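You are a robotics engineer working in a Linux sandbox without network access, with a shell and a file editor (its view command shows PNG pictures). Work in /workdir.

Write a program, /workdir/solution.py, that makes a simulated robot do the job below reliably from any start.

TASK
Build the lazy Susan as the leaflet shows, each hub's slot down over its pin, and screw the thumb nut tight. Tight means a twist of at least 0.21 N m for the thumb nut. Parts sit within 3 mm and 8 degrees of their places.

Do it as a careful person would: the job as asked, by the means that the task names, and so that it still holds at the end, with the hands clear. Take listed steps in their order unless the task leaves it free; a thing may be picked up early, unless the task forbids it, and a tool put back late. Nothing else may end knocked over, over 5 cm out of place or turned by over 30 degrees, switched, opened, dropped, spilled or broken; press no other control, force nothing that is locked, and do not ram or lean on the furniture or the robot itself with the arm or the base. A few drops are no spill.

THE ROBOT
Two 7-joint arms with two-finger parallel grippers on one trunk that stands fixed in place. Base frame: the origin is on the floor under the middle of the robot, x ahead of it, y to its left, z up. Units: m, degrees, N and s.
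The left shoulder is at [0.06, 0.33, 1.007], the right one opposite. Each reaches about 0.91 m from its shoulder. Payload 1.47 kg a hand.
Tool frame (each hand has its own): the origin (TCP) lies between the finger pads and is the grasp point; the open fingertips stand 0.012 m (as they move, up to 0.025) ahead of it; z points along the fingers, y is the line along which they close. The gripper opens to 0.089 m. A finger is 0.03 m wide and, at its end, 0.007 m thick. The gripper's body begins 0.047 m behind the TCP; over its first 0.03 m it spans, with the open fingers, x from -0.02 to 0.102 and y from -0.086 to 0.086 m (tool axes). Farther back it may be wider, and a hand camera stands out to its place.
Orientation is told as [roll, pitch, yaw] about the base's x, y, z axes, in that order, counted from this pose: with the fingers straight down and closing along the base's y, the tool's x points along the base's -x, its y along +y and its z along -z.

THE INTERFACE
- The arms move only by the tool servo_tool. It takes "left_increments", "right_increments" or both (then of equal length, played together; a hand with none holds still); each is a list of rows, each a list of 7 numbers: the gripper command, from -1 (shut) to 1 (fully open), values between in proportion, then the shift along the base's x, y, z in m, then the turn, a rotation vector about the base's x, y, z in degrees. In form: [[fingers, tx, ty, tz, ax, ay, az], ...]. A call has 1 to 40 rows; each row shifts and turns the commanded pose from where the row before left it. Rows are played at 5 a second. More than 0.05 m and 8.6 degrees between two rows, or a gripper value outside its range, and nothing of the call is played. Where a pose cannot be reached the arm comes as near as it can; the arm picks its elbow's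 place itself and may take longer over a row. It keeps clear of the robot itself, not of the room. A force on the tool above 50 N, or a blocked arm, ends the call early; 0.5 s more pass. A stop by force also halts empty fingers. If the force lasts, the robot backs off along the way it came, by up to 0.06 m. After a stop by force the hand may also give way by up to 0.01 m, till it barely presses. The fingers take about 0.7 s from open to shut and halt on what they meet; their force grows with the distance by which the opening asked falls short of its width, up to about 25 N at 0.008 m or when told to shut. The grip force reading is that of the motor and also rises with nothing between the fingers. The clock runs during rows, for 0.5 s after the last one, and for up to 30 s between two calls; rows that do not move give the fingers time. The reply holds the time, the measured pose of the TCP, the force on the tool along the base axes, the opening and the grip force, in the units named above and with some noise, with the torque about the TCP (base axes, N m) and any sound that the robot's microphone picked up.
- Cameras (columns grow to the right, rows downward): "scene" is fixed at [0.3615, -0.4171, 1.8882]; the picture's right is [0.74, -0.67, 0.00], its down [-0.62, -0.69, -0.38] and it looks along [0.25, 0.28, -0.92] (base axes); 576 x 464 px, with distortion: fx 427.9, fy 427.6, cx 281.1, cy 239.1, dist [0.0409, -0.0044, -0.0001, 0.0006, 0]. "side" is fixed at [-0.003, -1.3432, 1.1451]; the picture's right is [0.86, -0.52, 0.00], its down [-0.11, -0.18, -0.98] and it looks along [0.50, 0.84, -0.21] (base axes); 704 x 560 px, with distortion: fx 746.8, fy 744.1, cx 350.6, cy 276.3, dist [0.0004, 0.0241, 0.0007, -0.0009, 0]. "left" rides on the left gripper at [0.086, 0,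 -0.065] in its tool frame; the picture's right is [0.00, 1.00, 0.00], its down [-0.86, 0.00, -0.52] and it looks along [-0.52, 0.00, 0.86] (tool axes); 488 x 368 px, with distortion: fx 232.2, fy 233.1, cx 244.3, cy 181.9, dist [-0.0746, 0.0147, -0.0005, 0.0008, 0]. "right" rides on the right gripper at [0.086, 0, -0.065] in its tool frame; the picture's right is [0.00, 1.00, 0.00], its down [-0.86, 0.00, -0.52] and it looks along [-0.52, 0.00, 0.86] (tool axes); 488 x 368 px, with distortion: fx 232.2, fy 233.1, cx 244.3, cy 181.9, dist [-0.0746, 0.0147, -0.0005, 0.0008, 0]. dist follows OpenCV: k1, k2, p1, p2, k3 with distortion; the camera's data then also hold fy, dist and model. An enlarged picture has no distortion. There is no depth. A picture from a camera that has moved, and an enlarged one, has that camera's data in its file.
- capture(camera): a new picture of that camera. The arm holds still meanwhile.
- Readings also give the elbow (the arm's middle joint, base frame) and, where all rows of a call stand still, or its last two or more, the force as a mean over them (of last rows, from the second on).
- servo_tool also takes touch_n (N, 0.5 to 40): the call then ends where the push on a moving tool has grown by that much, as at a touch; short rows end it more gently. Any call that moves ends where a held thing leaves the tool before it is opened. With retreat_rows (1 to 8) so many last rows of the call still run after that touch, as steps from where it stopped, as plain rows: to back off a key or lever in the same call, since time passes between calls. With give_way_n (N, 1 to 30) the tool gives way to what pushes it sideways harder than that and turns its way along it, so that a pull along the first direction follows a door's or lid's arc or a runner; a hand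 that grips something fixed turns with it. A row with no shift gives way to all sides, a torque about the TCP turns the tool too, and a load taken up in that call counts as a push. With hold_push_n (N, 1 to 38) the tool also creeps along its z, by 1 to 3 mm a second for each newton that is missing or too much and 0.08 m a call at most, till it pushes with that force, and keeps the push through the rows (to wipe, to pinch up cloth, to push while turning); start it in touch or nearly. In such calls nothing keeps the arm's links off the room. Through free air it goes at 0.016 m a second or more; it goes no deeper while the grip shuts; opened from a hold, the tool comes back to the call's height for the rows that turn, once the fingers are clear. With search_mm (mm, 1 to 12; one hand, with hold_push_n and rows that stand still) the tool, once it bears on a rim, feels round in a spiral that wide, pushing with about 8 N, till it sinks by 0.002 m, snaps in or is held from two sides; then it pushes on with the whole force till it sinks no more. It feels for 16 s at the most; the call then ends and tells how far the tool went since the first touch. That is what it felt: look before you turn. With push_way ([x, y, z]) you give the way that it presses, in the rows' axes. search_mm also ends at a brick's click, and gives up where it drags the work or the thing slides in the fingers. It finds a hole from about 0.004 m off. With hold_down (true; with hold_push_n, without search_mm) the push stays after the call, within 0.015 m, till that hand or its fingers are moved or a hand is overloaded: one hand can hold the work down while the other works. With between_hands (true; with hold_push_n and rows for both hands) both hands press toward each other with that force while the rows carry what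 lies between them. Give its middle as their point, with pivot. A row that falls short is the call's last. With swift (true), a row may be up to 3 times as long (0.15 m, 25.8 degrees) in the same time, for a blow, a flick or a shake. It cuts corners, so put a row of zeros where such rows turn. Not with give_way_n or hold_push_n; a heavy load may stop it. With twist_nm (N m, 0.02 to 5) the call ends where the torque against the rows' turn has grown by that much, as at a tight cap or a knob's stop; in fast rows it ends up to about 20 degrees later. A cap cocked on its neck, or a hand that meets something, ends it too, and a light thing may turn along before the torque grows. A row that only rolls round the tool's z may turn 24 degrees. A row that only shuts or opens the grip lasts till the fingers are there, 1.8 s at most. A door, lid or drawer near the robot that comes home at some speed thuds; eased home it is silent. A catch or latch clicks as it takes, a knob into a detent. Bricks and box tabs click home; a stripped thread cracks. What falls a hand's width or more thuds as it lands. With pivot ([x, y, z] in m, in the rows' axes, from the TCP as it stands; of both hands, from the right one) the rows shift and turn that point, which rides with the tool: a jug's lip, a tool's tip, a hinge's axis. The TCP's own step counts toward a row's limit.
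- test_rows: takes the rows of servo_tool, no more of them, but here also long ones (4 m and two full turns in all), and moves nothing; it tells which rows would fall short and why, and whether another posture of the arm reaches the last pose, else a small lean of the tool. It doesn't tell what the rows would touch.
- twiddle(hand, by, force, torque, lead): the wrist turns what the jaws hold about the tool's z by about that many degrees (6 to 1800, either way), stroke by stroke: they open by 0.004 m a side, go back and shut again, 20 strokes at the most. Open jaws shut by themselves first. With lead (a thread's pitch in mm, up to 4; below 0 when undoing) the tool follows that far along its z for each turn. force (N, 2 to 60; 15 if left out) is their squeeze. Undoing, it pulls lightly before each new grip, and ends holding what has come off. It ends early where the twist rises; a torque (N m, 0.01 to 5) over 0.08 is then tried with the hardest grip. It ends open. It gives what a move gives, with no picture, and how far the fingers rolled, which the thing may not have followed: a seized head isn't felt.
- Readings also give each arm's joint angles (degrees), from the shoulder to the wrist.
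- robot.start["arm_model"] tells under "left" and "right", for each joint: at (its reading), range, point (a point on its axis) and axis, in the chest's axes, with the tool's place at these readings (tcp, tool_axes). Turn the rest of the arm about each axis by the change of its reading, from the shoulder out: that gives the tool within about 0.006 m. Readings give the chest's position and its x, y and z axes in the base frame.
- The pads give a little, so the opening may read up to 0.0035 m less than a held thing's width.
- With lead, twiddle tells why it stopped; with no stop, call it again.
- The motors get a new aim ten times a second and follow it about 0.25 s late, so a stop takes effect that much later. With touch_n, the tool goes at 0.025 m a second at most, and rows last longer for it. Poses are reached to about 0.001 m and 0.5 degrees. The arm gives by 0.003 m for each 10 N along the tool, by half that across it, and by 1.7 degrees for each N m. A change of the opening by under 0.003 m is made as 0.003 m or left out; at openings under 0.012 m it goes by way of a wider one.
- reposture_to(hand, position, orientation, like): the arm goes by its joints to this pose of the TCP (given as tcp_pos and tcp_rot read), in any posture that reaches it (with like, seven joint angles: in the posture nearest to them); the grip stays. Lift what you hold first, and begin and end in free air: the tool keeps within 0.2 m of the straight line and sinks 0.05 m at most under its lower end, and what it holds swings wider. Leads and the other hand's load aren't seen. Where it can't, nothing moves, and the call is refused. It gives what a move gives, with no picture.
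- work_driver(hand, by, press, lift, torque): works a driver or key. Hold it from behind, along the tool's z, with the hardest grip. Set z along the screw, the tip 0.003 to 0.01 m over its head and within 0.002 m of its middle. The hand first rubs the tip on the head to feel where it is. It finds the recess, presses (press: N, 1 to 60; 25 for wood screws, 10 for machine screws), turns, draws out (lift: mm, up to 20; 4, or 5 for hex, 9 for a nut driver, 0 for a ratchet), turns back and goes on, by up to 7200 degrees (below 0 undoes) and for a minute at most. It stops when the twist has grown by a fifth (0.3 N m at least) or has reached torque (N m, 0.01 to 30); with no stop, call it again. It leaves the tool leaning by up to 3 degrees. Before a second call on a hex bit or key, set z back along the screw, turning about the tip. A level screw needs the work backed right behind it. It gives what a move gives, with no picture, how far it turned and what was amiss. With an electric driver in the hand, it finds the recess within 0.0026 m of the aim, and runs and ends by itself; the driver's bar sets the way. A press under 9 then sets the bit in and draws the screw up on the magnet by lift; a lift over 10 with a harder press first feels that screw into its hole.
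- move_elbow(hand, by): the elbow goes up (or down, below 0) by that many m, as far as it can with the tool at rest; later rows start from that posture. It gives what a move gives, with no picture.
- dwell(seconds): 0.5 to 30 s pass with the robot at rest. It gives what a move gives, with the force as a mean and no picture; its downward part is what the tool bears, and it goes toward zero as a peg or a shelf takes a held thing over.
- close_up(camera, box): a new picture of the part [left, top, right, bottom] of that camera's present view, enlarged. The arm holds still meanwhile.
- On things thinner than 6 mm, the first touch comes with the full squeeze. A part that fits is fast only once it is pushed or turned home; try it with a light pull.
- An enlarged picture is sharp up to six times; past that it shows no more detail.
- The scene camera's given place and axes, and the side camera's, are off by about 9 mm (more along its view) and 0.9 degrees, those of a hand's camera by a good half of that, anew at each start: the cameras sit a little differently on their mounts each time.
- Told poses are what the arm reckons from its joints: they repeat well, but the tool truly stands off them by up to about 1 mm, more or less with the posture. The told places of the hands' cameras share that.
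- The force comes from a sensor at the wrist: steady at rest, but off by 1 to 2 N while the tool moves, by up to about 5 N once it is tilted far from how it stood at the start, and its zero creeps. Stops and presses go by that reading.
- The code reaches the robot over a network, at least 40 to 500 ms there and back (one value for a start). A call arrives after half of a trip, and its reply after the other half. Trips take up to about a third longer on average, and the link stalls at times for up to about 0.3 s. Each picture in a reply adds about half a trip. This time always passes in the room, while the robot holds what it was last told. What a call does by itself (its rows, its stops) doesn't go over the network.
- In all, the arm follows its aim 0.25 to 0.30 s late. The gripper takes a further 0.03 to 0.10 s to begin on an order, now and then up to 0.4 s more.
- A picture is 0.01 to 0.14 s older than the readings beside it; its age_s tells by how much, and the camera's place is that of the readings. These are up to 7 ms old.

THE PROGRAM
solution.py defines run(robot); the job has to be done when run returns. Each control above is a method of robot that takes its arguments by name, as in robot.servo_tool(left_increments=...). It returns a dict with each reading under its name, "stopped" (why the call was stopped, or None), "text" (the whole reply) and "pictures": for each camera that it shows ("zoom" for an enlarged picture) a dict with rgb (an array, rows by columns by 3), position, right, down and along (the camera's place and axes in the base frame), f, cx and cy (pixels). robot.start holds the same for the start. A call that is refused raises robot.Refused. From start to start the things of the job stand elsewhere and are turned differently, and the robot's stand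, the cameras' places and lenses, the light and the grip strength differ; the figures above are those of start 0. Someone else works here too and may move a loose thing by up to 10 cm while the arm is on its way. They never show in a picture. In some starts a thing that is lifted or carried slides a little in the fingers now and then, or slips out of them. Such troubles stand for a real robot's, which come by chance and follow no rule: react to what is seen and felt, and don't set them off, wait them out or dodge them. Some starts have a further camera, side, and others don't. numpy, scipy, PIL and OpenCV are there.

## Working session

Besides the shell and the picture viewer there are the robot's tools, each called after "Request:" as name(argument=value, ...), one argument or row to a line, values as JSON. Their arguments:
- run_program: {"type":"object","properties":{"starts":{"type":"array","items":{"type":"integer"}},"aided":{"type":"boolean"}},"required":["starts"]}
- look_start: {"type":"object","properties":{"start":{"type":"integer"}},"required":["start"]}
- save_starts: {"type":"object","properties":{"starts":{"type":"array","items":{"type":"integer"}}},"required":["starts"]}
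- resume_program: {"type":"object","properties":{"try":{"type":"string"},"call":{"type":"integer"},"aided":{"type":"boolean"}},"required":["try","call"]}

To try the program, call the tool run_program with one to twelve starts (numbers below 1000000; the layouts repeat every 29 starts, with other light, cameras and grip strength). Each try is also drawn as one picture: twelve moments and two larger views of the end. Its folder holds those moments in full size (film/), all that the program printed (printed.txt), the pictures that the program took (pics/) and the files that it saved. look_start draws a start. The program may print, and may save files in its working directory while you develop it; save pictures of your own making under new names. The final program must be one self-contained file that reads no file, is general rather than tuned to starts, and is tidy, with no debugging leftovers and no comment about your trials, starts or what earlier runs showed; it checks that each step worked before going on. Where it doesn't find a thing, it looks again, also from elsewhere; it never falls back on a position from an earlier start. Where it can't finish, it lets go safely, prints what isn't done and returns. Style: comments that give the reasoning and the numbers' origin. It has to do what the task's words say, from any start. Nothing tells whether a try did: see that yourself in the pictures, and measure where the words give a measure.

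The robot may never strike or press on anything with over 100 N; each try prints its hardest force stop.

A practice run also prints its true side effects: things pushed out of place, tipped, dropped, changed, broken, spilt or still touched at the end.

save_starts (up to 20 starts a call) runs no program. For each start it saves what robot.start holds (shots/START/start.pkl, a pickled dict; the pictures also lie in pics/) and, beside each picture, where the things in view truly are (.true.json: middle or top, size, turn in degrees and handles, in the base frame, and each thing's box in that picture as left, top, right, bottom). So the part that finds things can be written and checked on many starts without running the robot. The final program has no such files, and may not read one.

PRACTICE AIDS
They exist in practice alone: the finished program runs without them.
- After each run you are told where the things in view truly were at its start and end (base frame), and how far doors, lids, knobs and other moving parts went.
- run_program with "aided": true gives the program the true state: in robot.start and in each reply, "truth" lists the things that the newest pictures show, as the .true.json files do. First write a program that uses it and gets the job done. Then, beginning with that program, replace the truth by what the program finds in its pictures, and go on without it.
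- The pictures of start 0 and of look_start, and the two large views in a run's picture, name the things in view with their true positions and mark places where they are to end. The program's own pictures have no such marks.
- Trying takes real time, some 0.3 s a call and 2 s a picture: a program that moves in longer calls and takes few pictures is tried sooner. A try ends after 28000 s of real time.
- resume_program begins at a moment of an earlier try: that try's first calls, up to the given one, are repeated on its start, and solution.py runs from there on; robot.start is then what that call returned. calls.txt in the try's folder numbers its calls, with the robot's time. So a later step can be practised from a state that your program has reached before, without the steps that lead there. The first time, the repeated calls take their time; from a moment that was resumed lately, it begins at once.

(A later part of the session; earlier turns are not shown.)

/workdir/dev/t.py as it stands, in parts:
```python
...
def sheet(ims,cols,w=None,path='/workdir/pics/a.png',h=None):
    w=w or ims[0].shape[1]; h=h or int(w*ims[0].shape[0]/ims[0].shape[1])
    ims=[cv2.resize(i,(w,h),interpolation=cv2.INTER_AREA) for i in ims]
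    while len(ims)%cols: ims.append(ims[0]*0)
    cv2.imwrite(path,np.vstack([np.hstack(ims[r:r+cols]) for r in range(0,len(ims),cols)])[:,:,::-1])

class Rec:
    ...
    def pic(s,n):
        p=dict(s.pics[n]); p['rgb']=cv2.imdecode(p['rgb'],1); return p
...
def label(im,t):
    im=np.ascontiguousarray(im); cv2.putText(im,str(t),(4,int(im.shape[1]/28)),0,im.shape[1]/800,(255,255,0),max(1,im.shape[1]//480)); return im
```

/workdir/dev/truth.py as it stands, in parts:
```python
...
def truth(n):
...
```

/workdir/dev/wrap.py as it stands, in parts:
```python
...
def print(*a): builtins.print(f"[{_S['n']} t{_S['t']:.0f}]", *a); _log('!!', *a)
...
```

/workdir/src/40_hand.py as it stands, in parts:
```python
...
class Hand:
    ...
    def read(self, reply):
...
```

```bash
cd /workdir && sed -n 1,270p src/50_job.py
```

```text
# ---------------------------------------------------------------- the job

# The tool's axes in the pole's frame, and where the pole's axis passes between the pads.
POLE_GRIP, POLE_IN_TOOL = tool(68, 90), np.array([0, 0, 0.018])


class Job:
    def __init__(self, robot):
        self.left, self.right = self.hands = Hand(robot, "left"), Hand(robot, "right")
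        self.bench = Bench()
        self.wanted = ["pole", "plate", "nut"] + ["pin", "hub", "ring", "shelf", "collar"] * 2
        self.taken = None      # the thing in hand, and the pose that it was taken in
        self.pin_yaw = 0.0     # the way that the newest pin lies in its hole

    # ------------------------------------------------------------ moving about and looking

    def other(self, hand):
        return self.left if hand is self.right else self.right

    def travel(self, hand, place, axes, point=ORIGIN):
        if abs(hand.joints[2]) > 40:
            hand.lift_elbow()
        for corner in self.bench.route(hand, (place - axes @ point, axes)):
            if not hand.is_at(*corner):
                hand.go(*corner)

    def park(self, hand):
        """Out of the other hand's way, before its own shoulder."""
        if hand.sign * (hand.tcp[1] + 0.06) < 0.36 or hand.tcp[2] < 0.87:
            self.travel(hand, np.array([0.55, 0.38 * hand.sign - 0.06, 0.89]), tool(0))

    def scan(self, hand, *more):
        return self.bench.update(hand.look(), {*self.wanted, *more})

    def survey(self):
        """Two pictures of each half of the table, with the fingers shut so that they hide little."""
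        for hand, outer, inner in ((self.left, 0.38, 0.14), (self.right, -0.50, -0.26)):
            hand.reposture(np.array([0.52, outer, 0.89]), tool(0, 56), ELBOW_UP)
            hand.set_fingers(0)
            self.scan(hand)
            hand.go(np.array([0.52, inner, 0.89]), tool(-10 * hand.sign, 56))
            self.scan(hand, "base")

    def search(self, kind):
        """Look over the whole table for a thing that is not on the map."""
        for x, z, y in product((0.52, 0.68), (0.90,), (-0.26, 0.14, -0.50, 0.38, -0.08)):
            hand = self.left if y > 0 else self.right
            place = np.array([x, y, z])
            goal = place, tool(hand.facing(place), 52)
            if clearance(hand_shape(FULL_OPENING), [goal], self.bench.blocks())[0] > 0.02:
                self.park(self.other(hand))
                hand.order = 0
                self.travel(hand, *goal)
                self.scan(hand, kind)
                if self.bench.socket is not None if kind == "base" else self.bench.all(kind):
                    return
        raise Mishap(f"no {kind} is to be seen")

    def calibrate(self, hand):
        """Three pictures of the socket from different sides tell how the hand's camera truly sits."""
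        if self.bench.socket is None:
            self.search("base")
        self.park(self.other(hand))
        views = []
        for turn, offset, opening in ((0, (-0.07, 0, 0.04), 0.05), (-25, (-0.05, 0.04, 0.12), FULL_OPENING), (15, (-0.1, -0.04, 0.06), 0.02)):
            towards = hand.facing(self.bench.socket) + turn
            hand.order = opening
            self.travel(hand, self.bench.socket + yawed(towards) @ np.multiply(offset, [1, hand.sign, 1]), tool(towards))
            views.append(hand.look())
        mount, socket, yaw, share = calibrate_on_base(views, self.bench.socket, self.bench.yaw)
        if share < 0.7:
            self.bench.socket = None
            raise Mishap("the base is not where it was seen")
        hand.mount, self.bench.socket, self.bench.yaw = mount, socket, yaw

    # ------------------------------------------------------------ fetching

    def choose(self, kind):
        """The thing of this kind that lies nearest to the pole, since the shelves will overhang it,
        and the hand on its side of the table."""
        if not self.bench.all(kind):
            self.search(kind)
        thing = min(self.bench.all(kind), key=lambda t: np.linalg.norm(t.place - self.bench.socket))
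        hand = self.left if thing.place[1] > -0.02 and kind != "pole" else self.right
        self.park(self.other(hand))
        return hand, thing

    def confirm(self, hand, thing):
        """Look at a thing from a hand's width away, which also brings the map of its surroundings up to date."""
        towards = hand.facing(thing.place)
        hand.order = 0.02 if thing.kind == "pin" else 0.06
        options = [(at_height(thing.place, z) - 0.085 * heading(towards + turn), tool(towards + turn))
                   for z in (0.835, 0.89) for turn in (0, -20, 20, -40, 40)]
        room = clearance(hand_shape(hand.order), options, self.bench.blocks())
        self.travel(hand, *options[np.minimum(room, 0.015).argmax()])
        self.bench.forget(thing)
        for seen in self.scan(hand):
            if seen.kind == thing.kind and np.linalg.norm(seen.place - thing.place) < 0.04:
                return seen
        raise Mishap(f"the {thing.kind} is not where it was seen")

    def roomiest(self, thing, opening, place, point, options):
        """Of tool axes for a grip, each with its cost in degrees, those that best keep clear of other things."""
        shape, blocks = hand_shape(opening), self.bench.blocks(without=thing)
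        room = np.min([clearance(shape, [(place + up * UP - axes @ point, axes) for axes, _ in options], blocks) for up in (0, 0.015)], 0)
        # Up to 8 mm of room, each mm is worth 10 degrees of a less handy grip.
        best = np.argmax(1e4 * np.minimum(room, 0.008) - [cost for _, cost in options])
        return options[best][0]

    def take(self, hand, thing, place, axes, width, lift):
        hand.grasp(thing.kind, place, axes, width)
        self.bench.forget(thing)
        self.taken = thing, hand.pose
        hand.shift(lift * UP, step=0.012)

    def fetch_round(self, hand, thing):
        """Take a round part by its sides with the pads' low corners, which leaves its bore open to view."""
        kind, part = thing.kind, ROUND[thing.kind]
        thing = self.confirm(hand, thing)
        foot, axes, towards = thing.place, np.eye(3), hand.facing(thing.place)
        options = [(tool(towards + turn), abs(turn)) for turn in range(-40, 41, 5)]
        if kind == "hub":
            view = hand.look(foot, 0.04)
            foot, _ = locate_lying(view, kind, foot)
            slot, score = locate_notch(view, foot)
            if score < 0.15:
                raise Mishap("the hub's slot is not to be seen")
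            axes = yawed(slot)
            # The turn from the slot to the tool is kept at the pole, where the slot must lie along the pin.
            at_pole = hand.facing(self.bench.socket)
            turns = [(wrap(slot + a - self.pin_yaw - towards, 180), a - at_pole) for a in at_pole + np.arange(-21, 22, 3)]
            options = [(tool(towards + here), max(abs(here), 2 * abs(there))) for here, there in turns]
        opening = 2 * part.radius + 0.016
        point = low_corner(2 * part.radius)
        grip = self.roomiest(thing, opening, foot + part.grip * UP, point, options)
        # The part's middle lies 1.5 mm behind the corner, so that the pads take it at its widest.
        point = point - 0.0015 * grip.T @ heading(azimuth(grip[:, 2])) - part.grip * grip.T @ UP
        hand.order = opening
        self.travel(hand, foot + (part.height + 0.018) * UP, grip, point)
        foot, share = locate_lying(hand.look(foot + part.height * UP, 0.04), kind, foot)
        if share < 0.6:
            raise Mishap(f"the {kind} is not where it was seen")
        hand.go(foot + (part.height + 0.005) * UP, grip, point)
        if hand.feel(foot, 3, point, 0.004) > 0.003:
            hand.shift(0.04 * UP)
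            raise Mishap(f"the fingers met something beside the {kind}")
        self.take(hand, thing, foot, axes, 2 * part.radius, 0.045)

    def put_back(self, hand):
        """Set what the hand holds down where it came from."""
        thing, (tcp, axes) = self.taken
        self.travel(hand, tcp + 0.03 * UP, axes)
        hand.feel(tcp - 0.005 * UP, 3)
        hand.release(0.012)
        hand.shift(0.045 * UP)
        self.bench.enter([thing])

    # ------------------------------------------------------------ the pole

    def fetch_pole(self):
        hand, thing = self.choose("pole")
        for _ in range(2):
            # From above, with the camera over the stud's half, it sees both ends.
            axes = lying_axes(np.radians(wrap(thing.yaw, 360) % 180 - 180)) @ POLE_GRIP
            place = thing.place + 0.03 * axes[:, 0] + 0.16 * UP
            hand.order = FULL_OPENING
            if hand.axes[2, 2] > -0.8:
                self.travel(hand, at_height(place, 0.92) + [0.02, -0.12, 0], tool(15))
                hand.reposture(place, axes, (20, 30, 0, 100, 0, 50, 100))
            hand.go(place, axes)
            view = hand.look()
            seen = spot(view, "pole")
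            self.bench.forget(thing)
            if not seen:
                raise Mishap("the pole is not where it was seen")
            moved, thing = np.linalg.norm(seen[0].place - thing.place), seen[0]
            self.bench.enter([thing])
            if moved < 0.04:
                break
        shoulder, yaw, share = locate_lying_pole(view, thing.place, thing.yaw)
        if share < 0.45 or heading(yaw) @ axes[:, 0] < 0:
            raise Mishap("the pole's ends are not to be told")
        lying = lying_axes(np.radians(yaw))
        axes, place = lying @ POLE_GRIP, shoulder + POLE_LENGTH / 2 * lying[:, 2]
        hand.order = 0.034
        hand.go(place - 0.03 * axes[:, 2], axes, POLE_IN_TOOL)
        if hand.feel(place, 4, POLE_IN_TOOL, 0.005) > 0.003:
            hand.shift(-0.05 * axes[:, 2])
            raise Mishap("the fingers met something beside the pole")
        self.take(hand, thing, shoulder, lying, 2 * POLE_R, 0.03)
        self.bench.rests.append(Block(place, yaw, (0.09, 0.016), 0, TABLE, POLE_ON_REST + 0.002))
        return hand

    def stand_pole(self):
        """The right hand holds the pole over the socket, and the left one looks at both from two sides."""
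        hand, bench = self.fetch_pole(), self.bench
        # Half a turn while it lies level brings the camera's side round, so that it is on top in the end.
        hand.shift(0.17 * UP)
        for turn in (90, 80):
            hand.go(hand.tcp, yawed(turn) @ hand.axes)
        grip = yawed(bench.yaw) @ POLE_GRIP
        hand.go(bench.socket + [-0.06, 0, 0.2], grip, POLE_IN_TOOL)
        for height in (0.09, 0.015):
            hand.go(bench.socket + (TANG_LENGTH + height) * UP, grip, hand.load.place)
        stations = [((-0.118, 0.015, 0.018), -15), ((-0.038, 0.125, 0.028), -45)]
        self.left.order = FULL_OPENING
        for _ in range(4):
            views = []
            for offset, towards in stations:
                self.travel(self.left, bench.socket + offset, tool(towards, 64))
                views.append(self.left.look(bench.socket + 0.025 * UP, 0.042))
            stations.reverse()
            shoulder, axes, socket, yaw, share = locate_tang(views, *hand.held(), bench.socket, bench.yaw)
            if share < 0.5:
                raise Mishap("the tang and the socket are not to be seen")
            # The left camera tells how they lie to each other; the hands' own reckonings differ by up to 2 mm.
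            hand.saw_held(shoulder, axes)
            bench.socket, bench.yaw = socket, yaw
            tip = hand.load.place - TANG_LENGTH * hand.load.axes[:, 2]
            hand.aim(socket + 0.003 * UP, yawed(yaw) @ hand.load.axes.T, tip)
            if hand.feel(socket - (TANG_LENGTH + 0.003) * UP, 5, tip, 0.002) < 0.006:
                break
            hand.go(socket + 0.008 * UP, None, tip)
        else:
            raise Mishap("the tang does not enter the socket")
        hand.release(0.03)
        hand.shift(-0.05 * hand.axes[:, 2])
        bench.top = socket + POLE_LENGTH * UP
        bench.stack.append(drum(ORIGIN, 0.012, TABLE, bench.top[2] + STUD_LENGTH))
        self.wanted.remove("pole")
        hand.shift(np.array([-0.05, -0.1, 0.03]))
        hand.reposture(np.array([0.58, socket[1] - 0.2, 0.9]), tool(8), ELBOW_UP)

    # ------------------------------------------------------------ pins

    def fetch_pin(self):
        """Take a pin just behind its middle, between the two cradles of its rest."""
        hand, thing = self.choose("pin")
        thing = self.confirm(hand, thing)
        middle, yaw, share = locate_lying_pin(hand.look(thing.place, 0.04), thing.place, thing.yaw)
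        yaw = hand.facing(middle) + wrap(yaw - hand.facing(middle), 180)
        hand.order = 0.017
        point = low_corner(2 * PIN_R) + tool(0).T @ [0.003, 0, 0.0045]
        options = [(about(heading(yaw), roll) @ tool(yaw), 3 * abs(roll)) for roll in (0, -6, 6, -12, 12, -18, 18)]
        grip = self.roomiest(thing, hand.order, middle, point, options)
        above = unit(np.cross(grip[:, 1], heading(yaw)))
        self.travel(hand, middle + 0.02 * above, grip, point)
        middle, seen_yaw, share = locate_lying_pin(hand.look(middle, 0.035), middle, yaw)
        if share < 0.5:
            raise Mishap("the pin is not where it was seen")
        hand.aim(middle + 0.012 * above, yawed(seen_yaw - yaw) @ grip, point)
        if hand.feel(middle, 3, point, 0.002) > 0.002:
            hand.shift(0.02 * above)
            raise Mishap("the fingers met something beside the pin")
        self.take(hand, thing, middle, pin_axes(np.radians(seen_yaw), 0), 2 * PIN_R, 0.014)
        self.bench.rests.append(block_of(thing))
        return hand

    def watch_hole(self, hand, hole):
        """Bring a hand's camera to where it sees a hole from the side, past the other hand."""
        offset, towards = ((-0.038, 0.135, 0.018), -50) if hand is self.left else ((-0.078, -0.085, 0.014), 45)
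        hand.order = FULL_OPENING
        self.travel(hand, hole + offset, tool(towards, 62))

    def start_pin(self, hole):
        """Stick a pin 12 mm into its hole, which is as far as it stands out of the fingers."""
        hand, yaw = self.fetch_pin(), self.bench.yaw
        helper = self.other(hand)
```

```bash
cd /workdir && sed -n 270,520p src/50_job.py
```

```text
        helper = self.other(hand)
        # The left arm points along the hole only with its hand rolled to the side.
        grip = about(heading(yaw), -50 if hand is self.left else 0) @ tool(yaw)
        tip = hand.load.place + PIN_HALF * hand.load.axes[:, 2]
        self.travel(hand, hole - (POLE_R + 0.015) * heading(yaw), grip, tip)
        self.watch_hole(helper, hole)
        for _ in range(8):
            between = (hole + hand.at(tip)) / 2
            hole, _, middle, axes, share = locate_pin_at_hole(hand.look(between, 0.035), helper.look(between, 0.035), hole, yaw, *hand.held())
            if share < 0.5:
                raise Mishap("the pin and its hole are not to be seen")
            hand.saw_held(middle, axes)
            tip = hand.load.place + PIN_HALF * hand.load.axes[:, 2]
            mouth = hole - POLE_R * heading(yaw)
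            near = np.linalg.norm(hand.at(tip) - mouth) < 0.007
            hand.aim(mouth - 0.004 * heading(yaw), swing(axes[:, 2], heading(yaw)) @ hand.axes, tip)
            if near:
                if hand.feel(mouth + 0.012 * heading(yaw), 4, tip, 0.002) < 0.004:
                    break
                hand.go(mouth - 0.005 * heading(yaw), None, tip)
        else:
            raise Mishap("the pin does not enter its hole")
        hand.release(0.012)
        hand.shift(-0.04 * heading(yaw))
        return hole

    def centre_pin(self, hole):
        """The right hand takes the pin by its tail, levels it and slides it till it stands out equally."""
        hand, yaw, depths = self.right, self.bench.yaw, (0.009, 0.012, 0.015)
        self.watch_hole(self.left, hole)
        # The tail goes 9.5 mm between the pads, so high up that their upper corners stay off the pole.
        tail = np.array([0.006, 0, fingertip(2 * PIN_R)]) - 0.0095 * tool(0).T @ heading(0)
        for _ in range(4):
            hand.order = 0.05
            self.travel(hand, hole - 0.075 * heading(yaw), tool(yaw), tail)
            centre = hole - (PIN_HALF - depths[1] / 2) * heading(yaw)
            hole, middle, axes, share = locate_pin_in_hole([hand.look(centre, 0.04), self.left.look(centre, 0.04)], hole, yaw, depths)
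            if share < 0.5:
                raise Mishap("the pin is not to be seen in its hole")
            if abs((middle - hole) @ heading(yaw)) < 0.0015:
                self.pin_yaw = azimuth(axes[:, 2])
                return
            hanging = pin_axes(np.radians(yaw), np.arcsin(axes[2, 2]))
            end = hole + (middle - hole) @ heading(yaw) * hanging[:, 2] - PIN_HALF * hanging[:, 2]
            end[2] = (middle - PIN_HALF * axes[:, 2])[2]
            grip = swing(heading(yaw), hanging[:, 2]) @ tool(yaw)
            hand.order = 0.02
            hand.go(end - 0.006 * heading(yaw), grip, tail)
            hand.aim(end, grip, tail)
            hand.grasp("pin", end + PIN_HALF * hanging[:, 2], hanging, 2 * PIN_R)
            hand.aim(at_height(end, hole[2] - 0.0002), tool(yaw), tail)
            hand.feel(hole - PIN_HALF * heading(yaw), 4, tail, 0.002)
            hand.release(0.012)
            hand.shift(-0.02 * heading(yaw))
            depths = PIN_HALF + POLE_R + np.array([-0.015, 0, -0.01, -0.005, 0.003])
        raise Mishap("the pin does not slide home")

    def fit_pin(self, height):
        self.centre_pin(self.start_pin(self.bench.socket + height * UP))
        self.wanted.remove("pin")

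    # ------------------------------------------------------------ parts that go over the pole

    def see_top(self, hand, bare):
        """The pole leans in its socket as the last touch left it, by up to 8 mm at its top."""
        top, share = locate_pole_top(hand.look(self.bench.top + 0.008 * UP, 0.04), self.bench.top, bare, 0.015)
        if share < 0.55:
            raise Mishap("the pole's top is not where it was seen")
        self.bench.top = at_height(top, self.bench.top[2])

    def hover(self, hand, towards, point):
        """Go to where the camera sees the pole's top past a held part."""
        self.travel(hand, self.bench.top + (STUD_LENGTH + 0.014) * UP - 0.07 * heading(towards), tool(towards), point)

    def bring_over(self, hand, towards):
        """Hold the part upright 5 mm over the stud's tip."""
        kind = hand.load.kind
        self.hover(hand, towards, hand.load.place)
        foot, axes = hand.held()
        foot, seen, share = locate_held(hand.look(foot + ROUND[kind].height * UP, 0.04), kind, foot, axes)
        if share < 0.55:
            raise Mishap(f"the {kind} has shifted too far in the fingers")
        # A tilt is seen only to 1.5 degrees, and the bores' play takes up that much.
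        hand.saw_held(foot, seen if np.linalg.norm(turn_of(seen @ axes.T)) > 3 else axes)
        if kind != "shelf":
            self.see_top(hand, bare=kind != "nut")
        upright = swing(hand.held()[1][:, 2], UP) @ hand.axes
        hand.go(self.bench.top + (STUD_LENGTH + 0.012) * UP, upright, hand.load.place)
        hand.aim(self.bench.top + (STUD_LENGTH + 0.005) * UP, upright, hand.load.place)

    def on_axis(self, z):
        """The point of the leaning pole's axis at a height."""
        socket, top = self.bench.socket, self.bench.top
        return socket + (top - socket) * (z - socket[2]) / (top[2] - socket[2])

    def leave(self, hand):
        hand.release()
        hand.shift(0.03 * UP - 0.06 * heading(azimuth(hand.axes[:, 2])))

    def slide_on(self, kind, seat):
        """Lower a part down the pole till it bears on its seat (a height)."""
        hand, thing = self.choose(kind)
        towards = hand.facing(self.bench.socket)
        if kind == "shelf":
            # A shelf hides the pole from the camera above it, so the look comes first.
            hand.order = 0.05
            self.hover(hand, towards, low_corner(0.05))
            self.see_top(hand, bare=True)
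        self.fetch_round(hand, thing)
        if kind == "hub":
            towards += wrap(self.pin_yaw - azimuth(tool(towards) @ hand.load.axes[:, 0]), 180)
        for _ in range(3):
            self.bring_over(hand, towards)
            short = hand.feel(self.on_axis(max(seat - 0.004, self.bench.top[2] - 0.02)), 4, hand.load.place)
            if short < 0.004 and kind != "plate":
                hand.feel(self.on_axis(seat - 0.004), 6, hand.load.place, 0.005)
            for turn in (5, -10, 15, -20) * (kind == "hub"):
                if not 0.004 < hand.held()[0][2] - seat < 0.012:
                    break
                # The hub rides on its pin: turn it a little and try again.
                hand.go(self.on_axis(seat + 0.012), yawed(turn) @ hand.axes, hand.load.place)
                hand.feel(self.on_axis(seat - 0.004), 6, hand.load.place, 0.002)
            if abs(hand.held()[0][2] - seat) < 0.004:
                break
            hand.go(self.on_axis(self.bench.top[2] + STUD_LENGTH + 0.014), None, hand.load.place, 0.015)
        else:
            raise Mishap(f"the {kind} does not come down to its seat")
        self.leave(hand)
        radius, height = (TRAY_R, TRAY_HEIGHT) if kind == "shelf" else (ROUND[kind].radius, ROUND[kind].height)
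        self.bench.stack.append(drum(ORIGIN, radius, seat, seat + height))
        self.wanted.remove(kind)

    # ------------------------------------------------------------ the thumb nut

    def turn_about(self, hand, place, point, start, end, pitch, settle):
        steps = np.linspace(start, end, int(abs(end - start) / 8) + 2)[1:]
        hand.play([(place - tool(a, pitch) @ point, tool(a, pitch)) for a in steps], settle)

    def stroke_range(self, hand, place, point, pitch):
        """The azimuths between which the hand can swing about the nut with its elbow well bent."""
        middle, ends = hand.facing(place), []
        for way in (5, -5):
            joints, towards = ELBOW_UP, middle
            while abs(towards - middle) < 45:
                joints = hand.arm.solve(place - tool(towards + way, pitch) @ point, tool(towards + way, pitch), joints)
                if joints is None or joints[3] < 60:
                    break
                towards += way
            ends.append(towards)
        return ends

    def start_nut(self):
        """Set the nut on the stud and give it its first turn in the same grip, so that the thread takes it."""
        hand, thing = self.choose("nut")
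        self.fetch_round(hand, thing)
        tip = self.bench.top + STUD_LENGTH * UP
        start, end = self.stroke_range(hand, tip, hand.load.place, 60)
        self.bring_over(hand, start)
        if not 0.002 < hand.feel(self.bench.top + (STUD_LENGTH - 0.006) * UP, 2, hand.load.place, 0.001) < 0.009:
            hand.shift(0.02 * UP)
            raise Mishap("the nut does not meet the stud")
        foot = hand.held()[0] - 0.0003 * UP
        hand.play(line(hand.pose, (foot - yawed(end - start) @ hand.axes @ hand.load.place, yawed(end - start) @ hand.axes), hand.load.place))
        self.leave(hand)
        self.wanted.remove("nut")
        return foot

    def tighten_nut(self, foot):
        """Stroke by stroke, with the fingers nearly level so that the nut lies well between the pads."""
        hand, pitch = self.right, 82
        self.park(self.left)
        point = np.array([-0.015, 0, 0.012]) - tool(0, pitch).T @ (0.008 * UP)
        start, end = self.stroke_range(hand, foot, point, pitch)
        hand.order = 0.044
        self.travel(hand, foot - 0.04 * heading(start), tool(start, pitch), point)
        hand.go(foot, None, point, 0.01)
        seated, turns = self.bench.top[2] + ROUND["plate"].height, 0.0
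        while turns < 12:
            place = at_height(foot, max(foot[2] - PITCH * turns, seated))
            hand.order = 0.044
            hand.play([], 1)
            self.turn_about(hand, place, point, azimuth(hand.axes[:, 2]), start, pitch, 3)
            idle = hand.moment[2]
            hand.grasp("nut", place, np.eye(3), 2 * ROUND["nut"].radius)
            # The twist rises within 5 degrees and is read well only at rest: short steps for the last turn.
            pieces = 1 if turns < 5.6 else round((start - end) / 13)
            stops = np.linspace(start, end, pieces + 1)
            for a, b in zip(stops, stops[1:]):
                self.turn_about(hand, hand.at(point), point, a, b, pitch, 4)
                if hand.moment[2] - idle > 0.26:
                    self.leave(hand)
                    return
            hand.load = None
            turns += (start - end) / 360
        raise Unfinished("the thumb nut does not come tight")

    def fit_nut(self):
        self.tighten_nut(self.start_nut())

    # ------------------------------------------------------------ the whole

    def steps(self):
        yield "look over the table", self.survey
        for hand in (self.right, self.left):
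            yield f"check the {hand.side} camera", partial(self.calibrate, hand)
        yield "stand the pole in the base", self.stand_pole
        for tier, height in zip(("lower", "upper"), HOLE_HEIGHTS):
            yield f"fit the {tier} pin", partial(self.fit_pin, height)
            seat = SOCKET_TOP + height - HUB_DROP
            for kind in ("hub", "ring", "shelf", "collar"):
                yield f"fit the {tier} {kind}", partial(self.slide_on, kind, seat)
                seat += ROUND[kind].height
        yield "fit the pivot plate", partial(self.slide_on, "plate", SOCKET_TOP + POLE_LENGTH)
        yield "screw the thumb nut tight", self.fit_nut

    def empty_hands(self):
        for hand in self.hands:
            if hand.load:
                self.put_back(hand)

    def attempt(self, name, step):
        for _ in range(4):
            try:
                self.empty_hands()
                return step()
            except Mishap as mishap:
                print(f"{name}: {mishap}")
        raise Unfinished("four attempts failed")


def run(robot):
    job = Job(robot)
    steps = list(job.steps())
    try:
        while steps:
            job.attempt(*steps[0])
            steps.pop(0)
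        print("The lazy Susan is built.")
    except (Unfinished, robot.Refused) as trouble:
        print(f"Stopped: {trouble}. Not done: {', '.join(name for name, _ in steps)}.")
    try:
        job.empty_hands()
        for hand in job.hands:
            job.park(hand)
    except (Mishap, robot.Refused) as trouble:
        print(f"The hands are not parked: {trouble}")
```

```bash
cd /workdir && ls runs | tail -15; ls runs/031* ; cat dev/truth.py; cat dev/p3.py; python3 - <<'E'
import sys; sys.path.insert(0,'dev')
from truth import truth
for n in range(29):
    T=truth(n)
    p=[t for t in T if t['name']=='carousel pole'][0] if isinstance(T,list) else T
    print(n,p if not isinstance(p,dict) else {k:p[k] for k in ('centre','yaw','tilt')})
E
```

```text
029_start12
029_start21
029_start3
030_start0
030_start12
030_start16
030_start21
030_start26
030_start3
030_start5
030_start9
031_start1
031_start2
031_start4
031_start6
runs/031_start1:
calls.txt
film
film.png
log.txt
pics
printed.txt
rec.pkl
solution.py

runs/031_start2:
calls.txt
film
film.png
log.txt
pics
printed.txt
rec.pkl
solution.py

runs/031_start4:
calls.txt
film
film.png
log.txt
pics
printed.txt
rec.pkl
solution.py

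runs/031_start6:
calls.txt
film
film.png
log.txt
pics
printed.txt
rec.pkl
solution.py
import json,glob,numpy as np
def truth(n):
    out={}
    for f in sorted(glob.glob(f'/workdir/shots/{n}/pics/*.true.json')):
        t=json.load(open(f)); t=t if isinstance(t,list) else t['things']
        for x in t: out[(x['name'],round(x['centre'][1],2))]=x
    T={}
    for (name,y),x in out.items():
        side='L' if y>-0.1 else 'R'
        key={'carousel base':'base','carousel pole':'pole','pole rest':'polerest','pivot plate':'plate','thumb nut':'nut'}.get(name) or name.replace('shelf ','').replace('carousel ','').replace('bearing ','').replace(' ','')+side
        T[key]=x
    return T
exec(open('/workdir/dev/t.py').read())
M=pickle.load(open('/workdir/dev/M.pkl','rb'))
print(lying_axes(np.radians(-90)))
ims=[]
for n in STARTS:
    L=load(f'030_start{n}'); T=truth(n)['pole']
    p=[p for p in L if p['tag']=='pole'][0]; v=view(p,M[(n,'right')]); t=time.time()
    s=spot(v,'pole')[0]; sh,yaw,share=locate_lying_pole(v,s.place,s.yaw)
    print(n,(sh+(POLE_LENGTH+STUD_LENGTH-TANG_LENGTH)/2*heading(yaw)-T['centre'])*1e3,round(yaw,1),T['yaw'],round(share,2),round(time.time()-t,1))
    ims.append(draw(v,*lying_pole_outlines(sh,lying_axes(np.radians(yaw)),v.eye))[300:600,150:900])
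sheet(ims[:4],2)Traceback (most recent call last):
  File "<stdin>", line 6, in <module>
KeyError: 'centre'
```

```bash
cd /workdir && python3 - <<'E'
import sys; sys.path.insert(0,'dev')
from truth import truth
for n in range(29):
    T=truth(n); p=T['pole']; r=T.get('polerest',{}); b=T['base']
    print(n,p['centre'],p['yaw'],p['tilt'],'rest',r.get('centre'),r.get('size'),'base',b['centre'][:2],round(b['yaw']+90))
E
sed -n 1,40p runs/031_start6/log.txt | cut -c1-220
```

```text
0 [0.545, -0.105, 0.759] -2.0 90 rest [0.546, -0.105, 0.749] [0.18, 0.032, 0.018] base [0.764, -0.101] -12
1 [0.573, -0.097, 0.759] -3.0 90 rest [0.574, -0.096, 0.749] [0.18, 0.032, 0.018] base [0.754, -0.104] -5
2 [0.592, -0.101, 0.759] -1.0 90 rest [0.593, -0.101, 0.749] [0.18, 0.032, 0.018] base [0.8, -0.095] 8
3 [0.571, -0.081, 0.759] -6.0 90 rest [0.572, -0.08, 0.749] [0.18, 0.032, 0.018] base [0.786, -0.094] 7
4 [0.559, -0.077, 0.759] -2.0 90 rest [0.56, -0.077, 0.749] [0.18, 0.032, 0.018] base [0.74, -0.125] 0
5 [0.563, -0.062, 0.759] -9.0 90 rest [0.564, -0.061, 0.749] [0.18, 0.032, 0.018] base [0.734, -0.117] -2
6 [0.554, -0.12, 0.759] 2.0 90 rest [0.554, -0.119, 0.749] [0.18, 0.032, 0.018] base [0.735, -0.097] -9
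7 [0.558, -0.1, 0.759] 5.0 90 rest [0.559, -0.099, 0.749] [0.18, 0.032, 0.018] base [0.737, -0.105] -2
8 [0.547, -0.082, 0.759] 3.0 90 rest [0.548, -0.082, 0.749] [0.18, 0.032, 0.018] base [0.736, -0.095] -4
9 [0.571, -0.113, 0.759] -4.0 90 rest [0.571, -0.112, 0.749] [0.18, 0.032, 0.018] base [0.749, -0.108] 1
10 [0.568, -0.143, 0.759] 5.0 90 rest [0.569, -0.142, 0.749] [0.18, 0.032, 0.018] base [0.737, -0.098] -2
11 [0.574, -0.121, 0.759] 7.0 90 rest [0.574, -0.121, 0.749] [0.18, 0.032, 0.018] base [0.802, -0.084] 6
12 [0.573, -0.131, 0.759] -1.0 90 rest [0.574, -0.13, 0.749] [0.18, 0.032, 0.018] base [0.72, -0.075] 0
13 [0.557, -0.118, 0.759] 5.0 90 rest [0.558, -0.117, 0.749] [0.18, 0.032, 0.018] base [0.736, -0.083] -4
14 [0.553, -0.128, 0.759] 1.0 90 rest [0.554, -0.127, 0.749] [0.18, 0.032, 0.018] base [0.753, -0.083] -2
15 [0.56, -0.106, 0.759] -3.0 90 rest [0.561, -0.105, 0.749] [0.18, 0.032, 0.018] base [0.765, -0.097] -9
16 [0.571, -0.102, 0.759] 4.0 90 rest [0.572, -0.101, 0.749] [0.18, 0.032, 0.018] base [0.724, -0.109] 2
17 [0.572, -0.128, 0.759] -8.0 90 rest [0.573, -0.127, 0.749] [0.18, 0.032, 0.018] base [0.774, -0.105] -7
18 [0.564, -0.07, 0.759] 0.0 90 rest [0.565, -0.069, 0.749] [0.18, 0.032, 0.018] base [0.782, -0.096] 9
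19 [0.557, -0.14, 0.759] -1.0 90 rest [0.558, -0.14, 0.749] [0.18, 0.032, 0.018] base [0.789, -0.094] 2
20 [0.55, -0.118, 0.759] 1.0 90 rest [0.551, -0.118, 0.749] [0.18, 0.032, 0.018] base [0.772, -0.109] -4
21 [0.588, -0.111, 0.759] 0.0 90 rest [0.589, -0.111, 0.749] [0.18, 0.032, 0.018] base [0.802, -0.106] 2
22 [0.552, -0.081, 0.759] 3.0 90 rest [0.553, -0.081, 0.749] [0.18, 0.032, 0.018] base [0.753, -0.102] -4
23 [0.565, -0.06, 0.759] -4.0 90 rest [0.566, -0.06, 0.749] [0.18, 0.032, 0.018] base [0.728, -0.105] 5
24 [0.571, -0.126, 0.759] -6.0 90 rest [0.572, -0.126, 0.749] [0.18, 0.032, 0.018] base [0.766, -0.099] -14
25 [0.563, -0.125, 0.759] 1.0 90 rest [0.564, -0.125, 0.749] [0.18, 0.032, 0.018] base [0.729, -0.099] -1
26 [0.555, -0.08, 0.759] 2.0 90 rest [0.556, -0.079, 0.749] [0.18, 0.032, 0.018] base [0.741, -0.1] 0
27 [0.576, -0.129, 0.759] -4.0 90 rest [0.577, -0.129, 0.749] [0.18, 0.032, 0.018] base [0.776, -0.109] 7
28 [0.567, -0.098, 0.759] 8.0 90 rest [0.568, -0.097, 0.749] [0.18, 0.032, 0.018] base [0.787, -0.09] 8
== look over the table
1 t4 repo l 0 [0.5199 0.3803 0.8898] az0 F [0.0, -0.7, -2.3] M 0.08 o 0.0887 [ -4   7 -11 164 -18 -47   5]  
2 t6 serv l 3 [0.5199 0.3802 0.8897] az0 F [0.0, -0.6, -2.3] M 0.07 o 0.0 [ -4   7 -11 164 -18 -47   5]  ["left joints allow a turn about the tool's z of: [180.0, -170.0]"]
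  ~ map 3 hub(0.550,0.149;0.95) ring(0.590,0.216;0.94) collar(0.586,0.270;0.84) pin(0.649,0.076;0.43) shelf(0.746,0.235;0.89)
4 t12 serv l 9 [0.5195 0.1396 0.8899] az-10 F [0.2, -0.2, -2.6] M 0.04 o 0.0 [ 23  13  15 154  35 -46 -12]  ["left joints allow a turn about the tool's z of: [170.0, -250.0]"]
  ~ map 5 ring(0.591,0.208;0.95) collar(0.587,0.261;0.86) pin(0.644,0.066;0.84) plate(0.576,0.385;0.83) shelf(0.752,0.224;0.83)
6 t21 repo r 0 [ 0.52   -0.4999  0.89  ] az-0 F [1.7, -0.2, 2.5] M 0.02 o 0.0887 [-31  14 -11 151 -51 -47  16]  
7 t23 serv r 3 [ 0.5201 -0.5002  0.89  ] az-0 F [1.7, -0.2, 2.6] M 0.02 o 0.0 [-31  14 -11 150 -51 -47  16]  ["right joints allow a turn about the tool's z of: [170.0, -240.0]"]
  ~ map 8 hub(0.596,-0.321;0.97) ring(0.639,-0.445;0.97) collar(0.575,-0.454;0.88) pin(0.731,-0.270;0.75) shelf(0.812,-0.441;0.98)
9 t29 serv r 9 [ 0.5196 -0.26    0.8894] az10 F [1.8, -0.2, 2.2] M 0.05 o 0.0 [  0   7   8 164  -2 -47   0]  ["right joints allow a turn about the tool's z of: [180.0, -180.0]"]
  ~ map 10 hub(0.594,-0.324;0.98) ring(0.636,-0.450;0.95) collar(0.572,-0.459;0.85) pin(0.729,-0.272;0.83) pole(0.551,-0.078;0.71) shelf(0.812,-0.444;0.98)
== check the right camera
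11 t36 serv l 7 [0.5498 0.3205 0.8902] az-0 F [0.1, -0.6, -2.5] M 0.08 o 0.0 [  0  14   2 159   2 -53  -1]  ["left joints allow a turn about the tool's z of: [290.0, -290.0]"]
12 t38 serv r 8 [ 0.671  -0.1155  0.8224] az19 F [2.0, -0.1, 2.4] M 0.09 o 0.0497 [ 12  42  10 124   4 -46  -9]  ["right joints allow a turn about the tool's z of: [300.0, -300.0]"]
14 t41 serv r 6 [ 0.6838 -0.1287  0.9023] az-5 F [1.7, -0.7, 2.6] M 0.07 o 0.0887 [ 39  36  -5 111  64 -37 -32]  ["right joints allow a turn about the tool's z of: [280.0, -340.0]"]
16 t43 serv r 7 [ 0.6316 -0.116   0.842 ] az34 F [1.9, -0.2, 1.6] M 0.15 o 0.02 [ -1  37  13 131 -25 -45  -2]  ["right joints allow a turn about the tool's z of: [310.0, -290.0]"]
  ~ calibrate_on_base (V13 V15 V17)  -> ([-0.0029  0.0036  0.0018  0.0081  0.0057 -0.0007  0.001 ] [ 0.7356 -0.0962  0.7826] -9.243 0.925)
== check the left camera
18 t48 serv r 11 [ 0.5494 -0.4398  0.8891] az-0 F [1.9, -0.6, 2.5] M 0.07 o 0.02 [-24  17  -2 154 -29 -52   6]  ["right joints allow a turn about the tool's z of: [300.0, -250.0]"]
19 t52 serv l 13 [ 0.6774 -0.0588  0.8227] az-32 F [0.7, 0.6, -3.1] M -0.07 o 0.0504 [ 25  51  11 104   7 -35 -13]  ["left joints allow a turn about the tool's z of: [310.0, -310.0]"]
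21 t54 serv l 6 [ 0.7424 -0.0321  0.9033] az-57 F [0.8, 1.7, -2.4] M -0.19 o 0.0887 [-20  69  61  87 -43   4 -24]  ["left joints allow a turn about the tool's z of: [170.0, -280.0]"]
23 t57 move l 0 [ 0.7421 -0.0328  0.9032] az-57 F [1.0, 1.6, -2.4] M -0.23 o 0.0887 [   7   46   25   83   76   17 -108]  ['left hand out of reach, approached as far as the arm can: row 1']
24 t59 serv l 7 [ 0.6274 -0.1047  0.8428] az-17 F [0.3, -0.1, -2.8] M 0.01 o 0.0196 [  81   62  -51   80  176   -4 -124]  ["left joints allow a turn about the tool's z of: [160.0, -300.0]"]
  ~ calibrate_on_base (V20 V22 V25)  -> ([ 0.0055  0.0046 -0.009   0.0055 -0.0014 -0.0006  0.0005] [ 0.7356 -0.0973  0.7825] -9.335 0.918)
== stand the pole in the base
26 t62 move l 0 [ 0.6273 -0.1046  0.8423] az-17 F [0.5, 0.1, -2.7] M -0.03 o 0.0196 [  81   62  -51   80  176   -4 -124]  ['left hand out of reach, approached as far as the arm can: row 1']
27 t65 serv l 13 [0.5506 0.3197 0.8895] az-0 F [0.3, -0.8, -2.4] M 0.09 o 0.0196 [ 100   48  -90  148  150   34 -108]  ["left joints allow a turn about the tool's z of: [120.0, -340.0]"]
28 t68 serv r 8 [ 0.5728 -0.2278  0.9199] az15 F [2.0, -0.3, 2.3] M 0.09 o 0.0887 [ -3  10  11 154  -8 -44   0]  ["right joints allow a turn about the tool's z of: [300.0, -180.0]"]
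29 t71 repo r 0 [ 0.5525 -0.108   0.9188] az-177 F [-0.5, -0.4, -1.2] M -0.03 o 0.0887 [ 19  34   3  76   6  91 108]  
30 t72 serv r 3 [ 0.5525 -0.1079  0.9189] az-176 F [-0.6, -0.4, -1.2] M -0.02 o 0.0887 [ 20  34   2  76   5  91 108]  ["right joints allow a turn about the tool's z of: [70.0, -310.0]"]
!! stand the pole in the base: the pole is not where it was seen
32 t78 serv r 17 [ 0.5199 -0.2597  0.8993] az9 F [1.8, -0.2, 2.2] M 0.04 o 0.0 [  32   -6  -25  142 -174    8  171]  ["right joints allow a turn about the tool's z of: [120.0, -340.0]"]
  ~ map 33 hub(0.596,-0.325;0.97) ring(0.639,-0.447;0.95) pin(0.730,-0.272;0.85) collar(0.576,-0.457;0.82) pole(0.554,-0.084;0.68) pole(0.896,0.099;0.54) shelf(0.812,-0.441;0.99)
34 t85 serv r 4 [ 0.5759 -0.2338  0.9205] az15 F [1.8, -0.3, 2.2] M 0.07 o 0.0887 [  96  -50  -91  141 -144   29   99]  ["right joints allow a turn about the tool's z of: [130.0, -330.0]"]
35 t90 repo r 0 [ 0.5551 -0.1129  0.919 ] az-176 F [-0.7, -0.4, -1.3] M -0.01 o 0.0887 [ 20  34   0  75   6  91 107]  
36 t91 serv r 3 [ 0.5563 -0.1146  0.9187] az-177 F [-0.6, -0.3, -1.4] M -0.01 o 0.0887 [ 20  34   0  75   6  91 106]  ["right joints allow a turn about the tool's z of: [80.0, -310.0]"]
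!! stand the pole in the base: the pole is not where it was seen
38 t94 serv r 12 [ 0.6185 -0.0815  0.9187] az-178 F [-1.0, -0.3, -1.0] M -0.01 o 0.0887 [ 21  64   1  24   7 112 109]  ['right hand out of reach, approached as far as the arm can: row 2 (row 2: the arm is stretched; shor
39 t95 move r 0 [ 0.6185 -0.0815  0.9189] az-178 F [-0.5, -0.3, -1.1] M -0.02 o 0.0887 [ 21  64   1  24   7 112 109]  ['right hand out of reach, approached as far as the arm can: row 1']
40 t96 serv r 10 [ 0.6185 -0.0815  0.9189] az-178 F [-0.6, -0.2, -1.2] M -0.01 o 0.0887 [ 21  64   1  24   7 112 109]  ['right hand out of reach, approached as far as the arm can: row 1 (row 1: the arm is stretched; shor
```

```bash
cd /workdir && cat > dev/q1.py <<'E'
exec(open('/workdir/dev/t.py').read())
R=Rec('031_start6')
sheet([label(R.pic(n)['rgb'],n) for n in (10,17,25,31)],2,w=732)
E
python3 dev/q1.py
```

```text
(no output)
```

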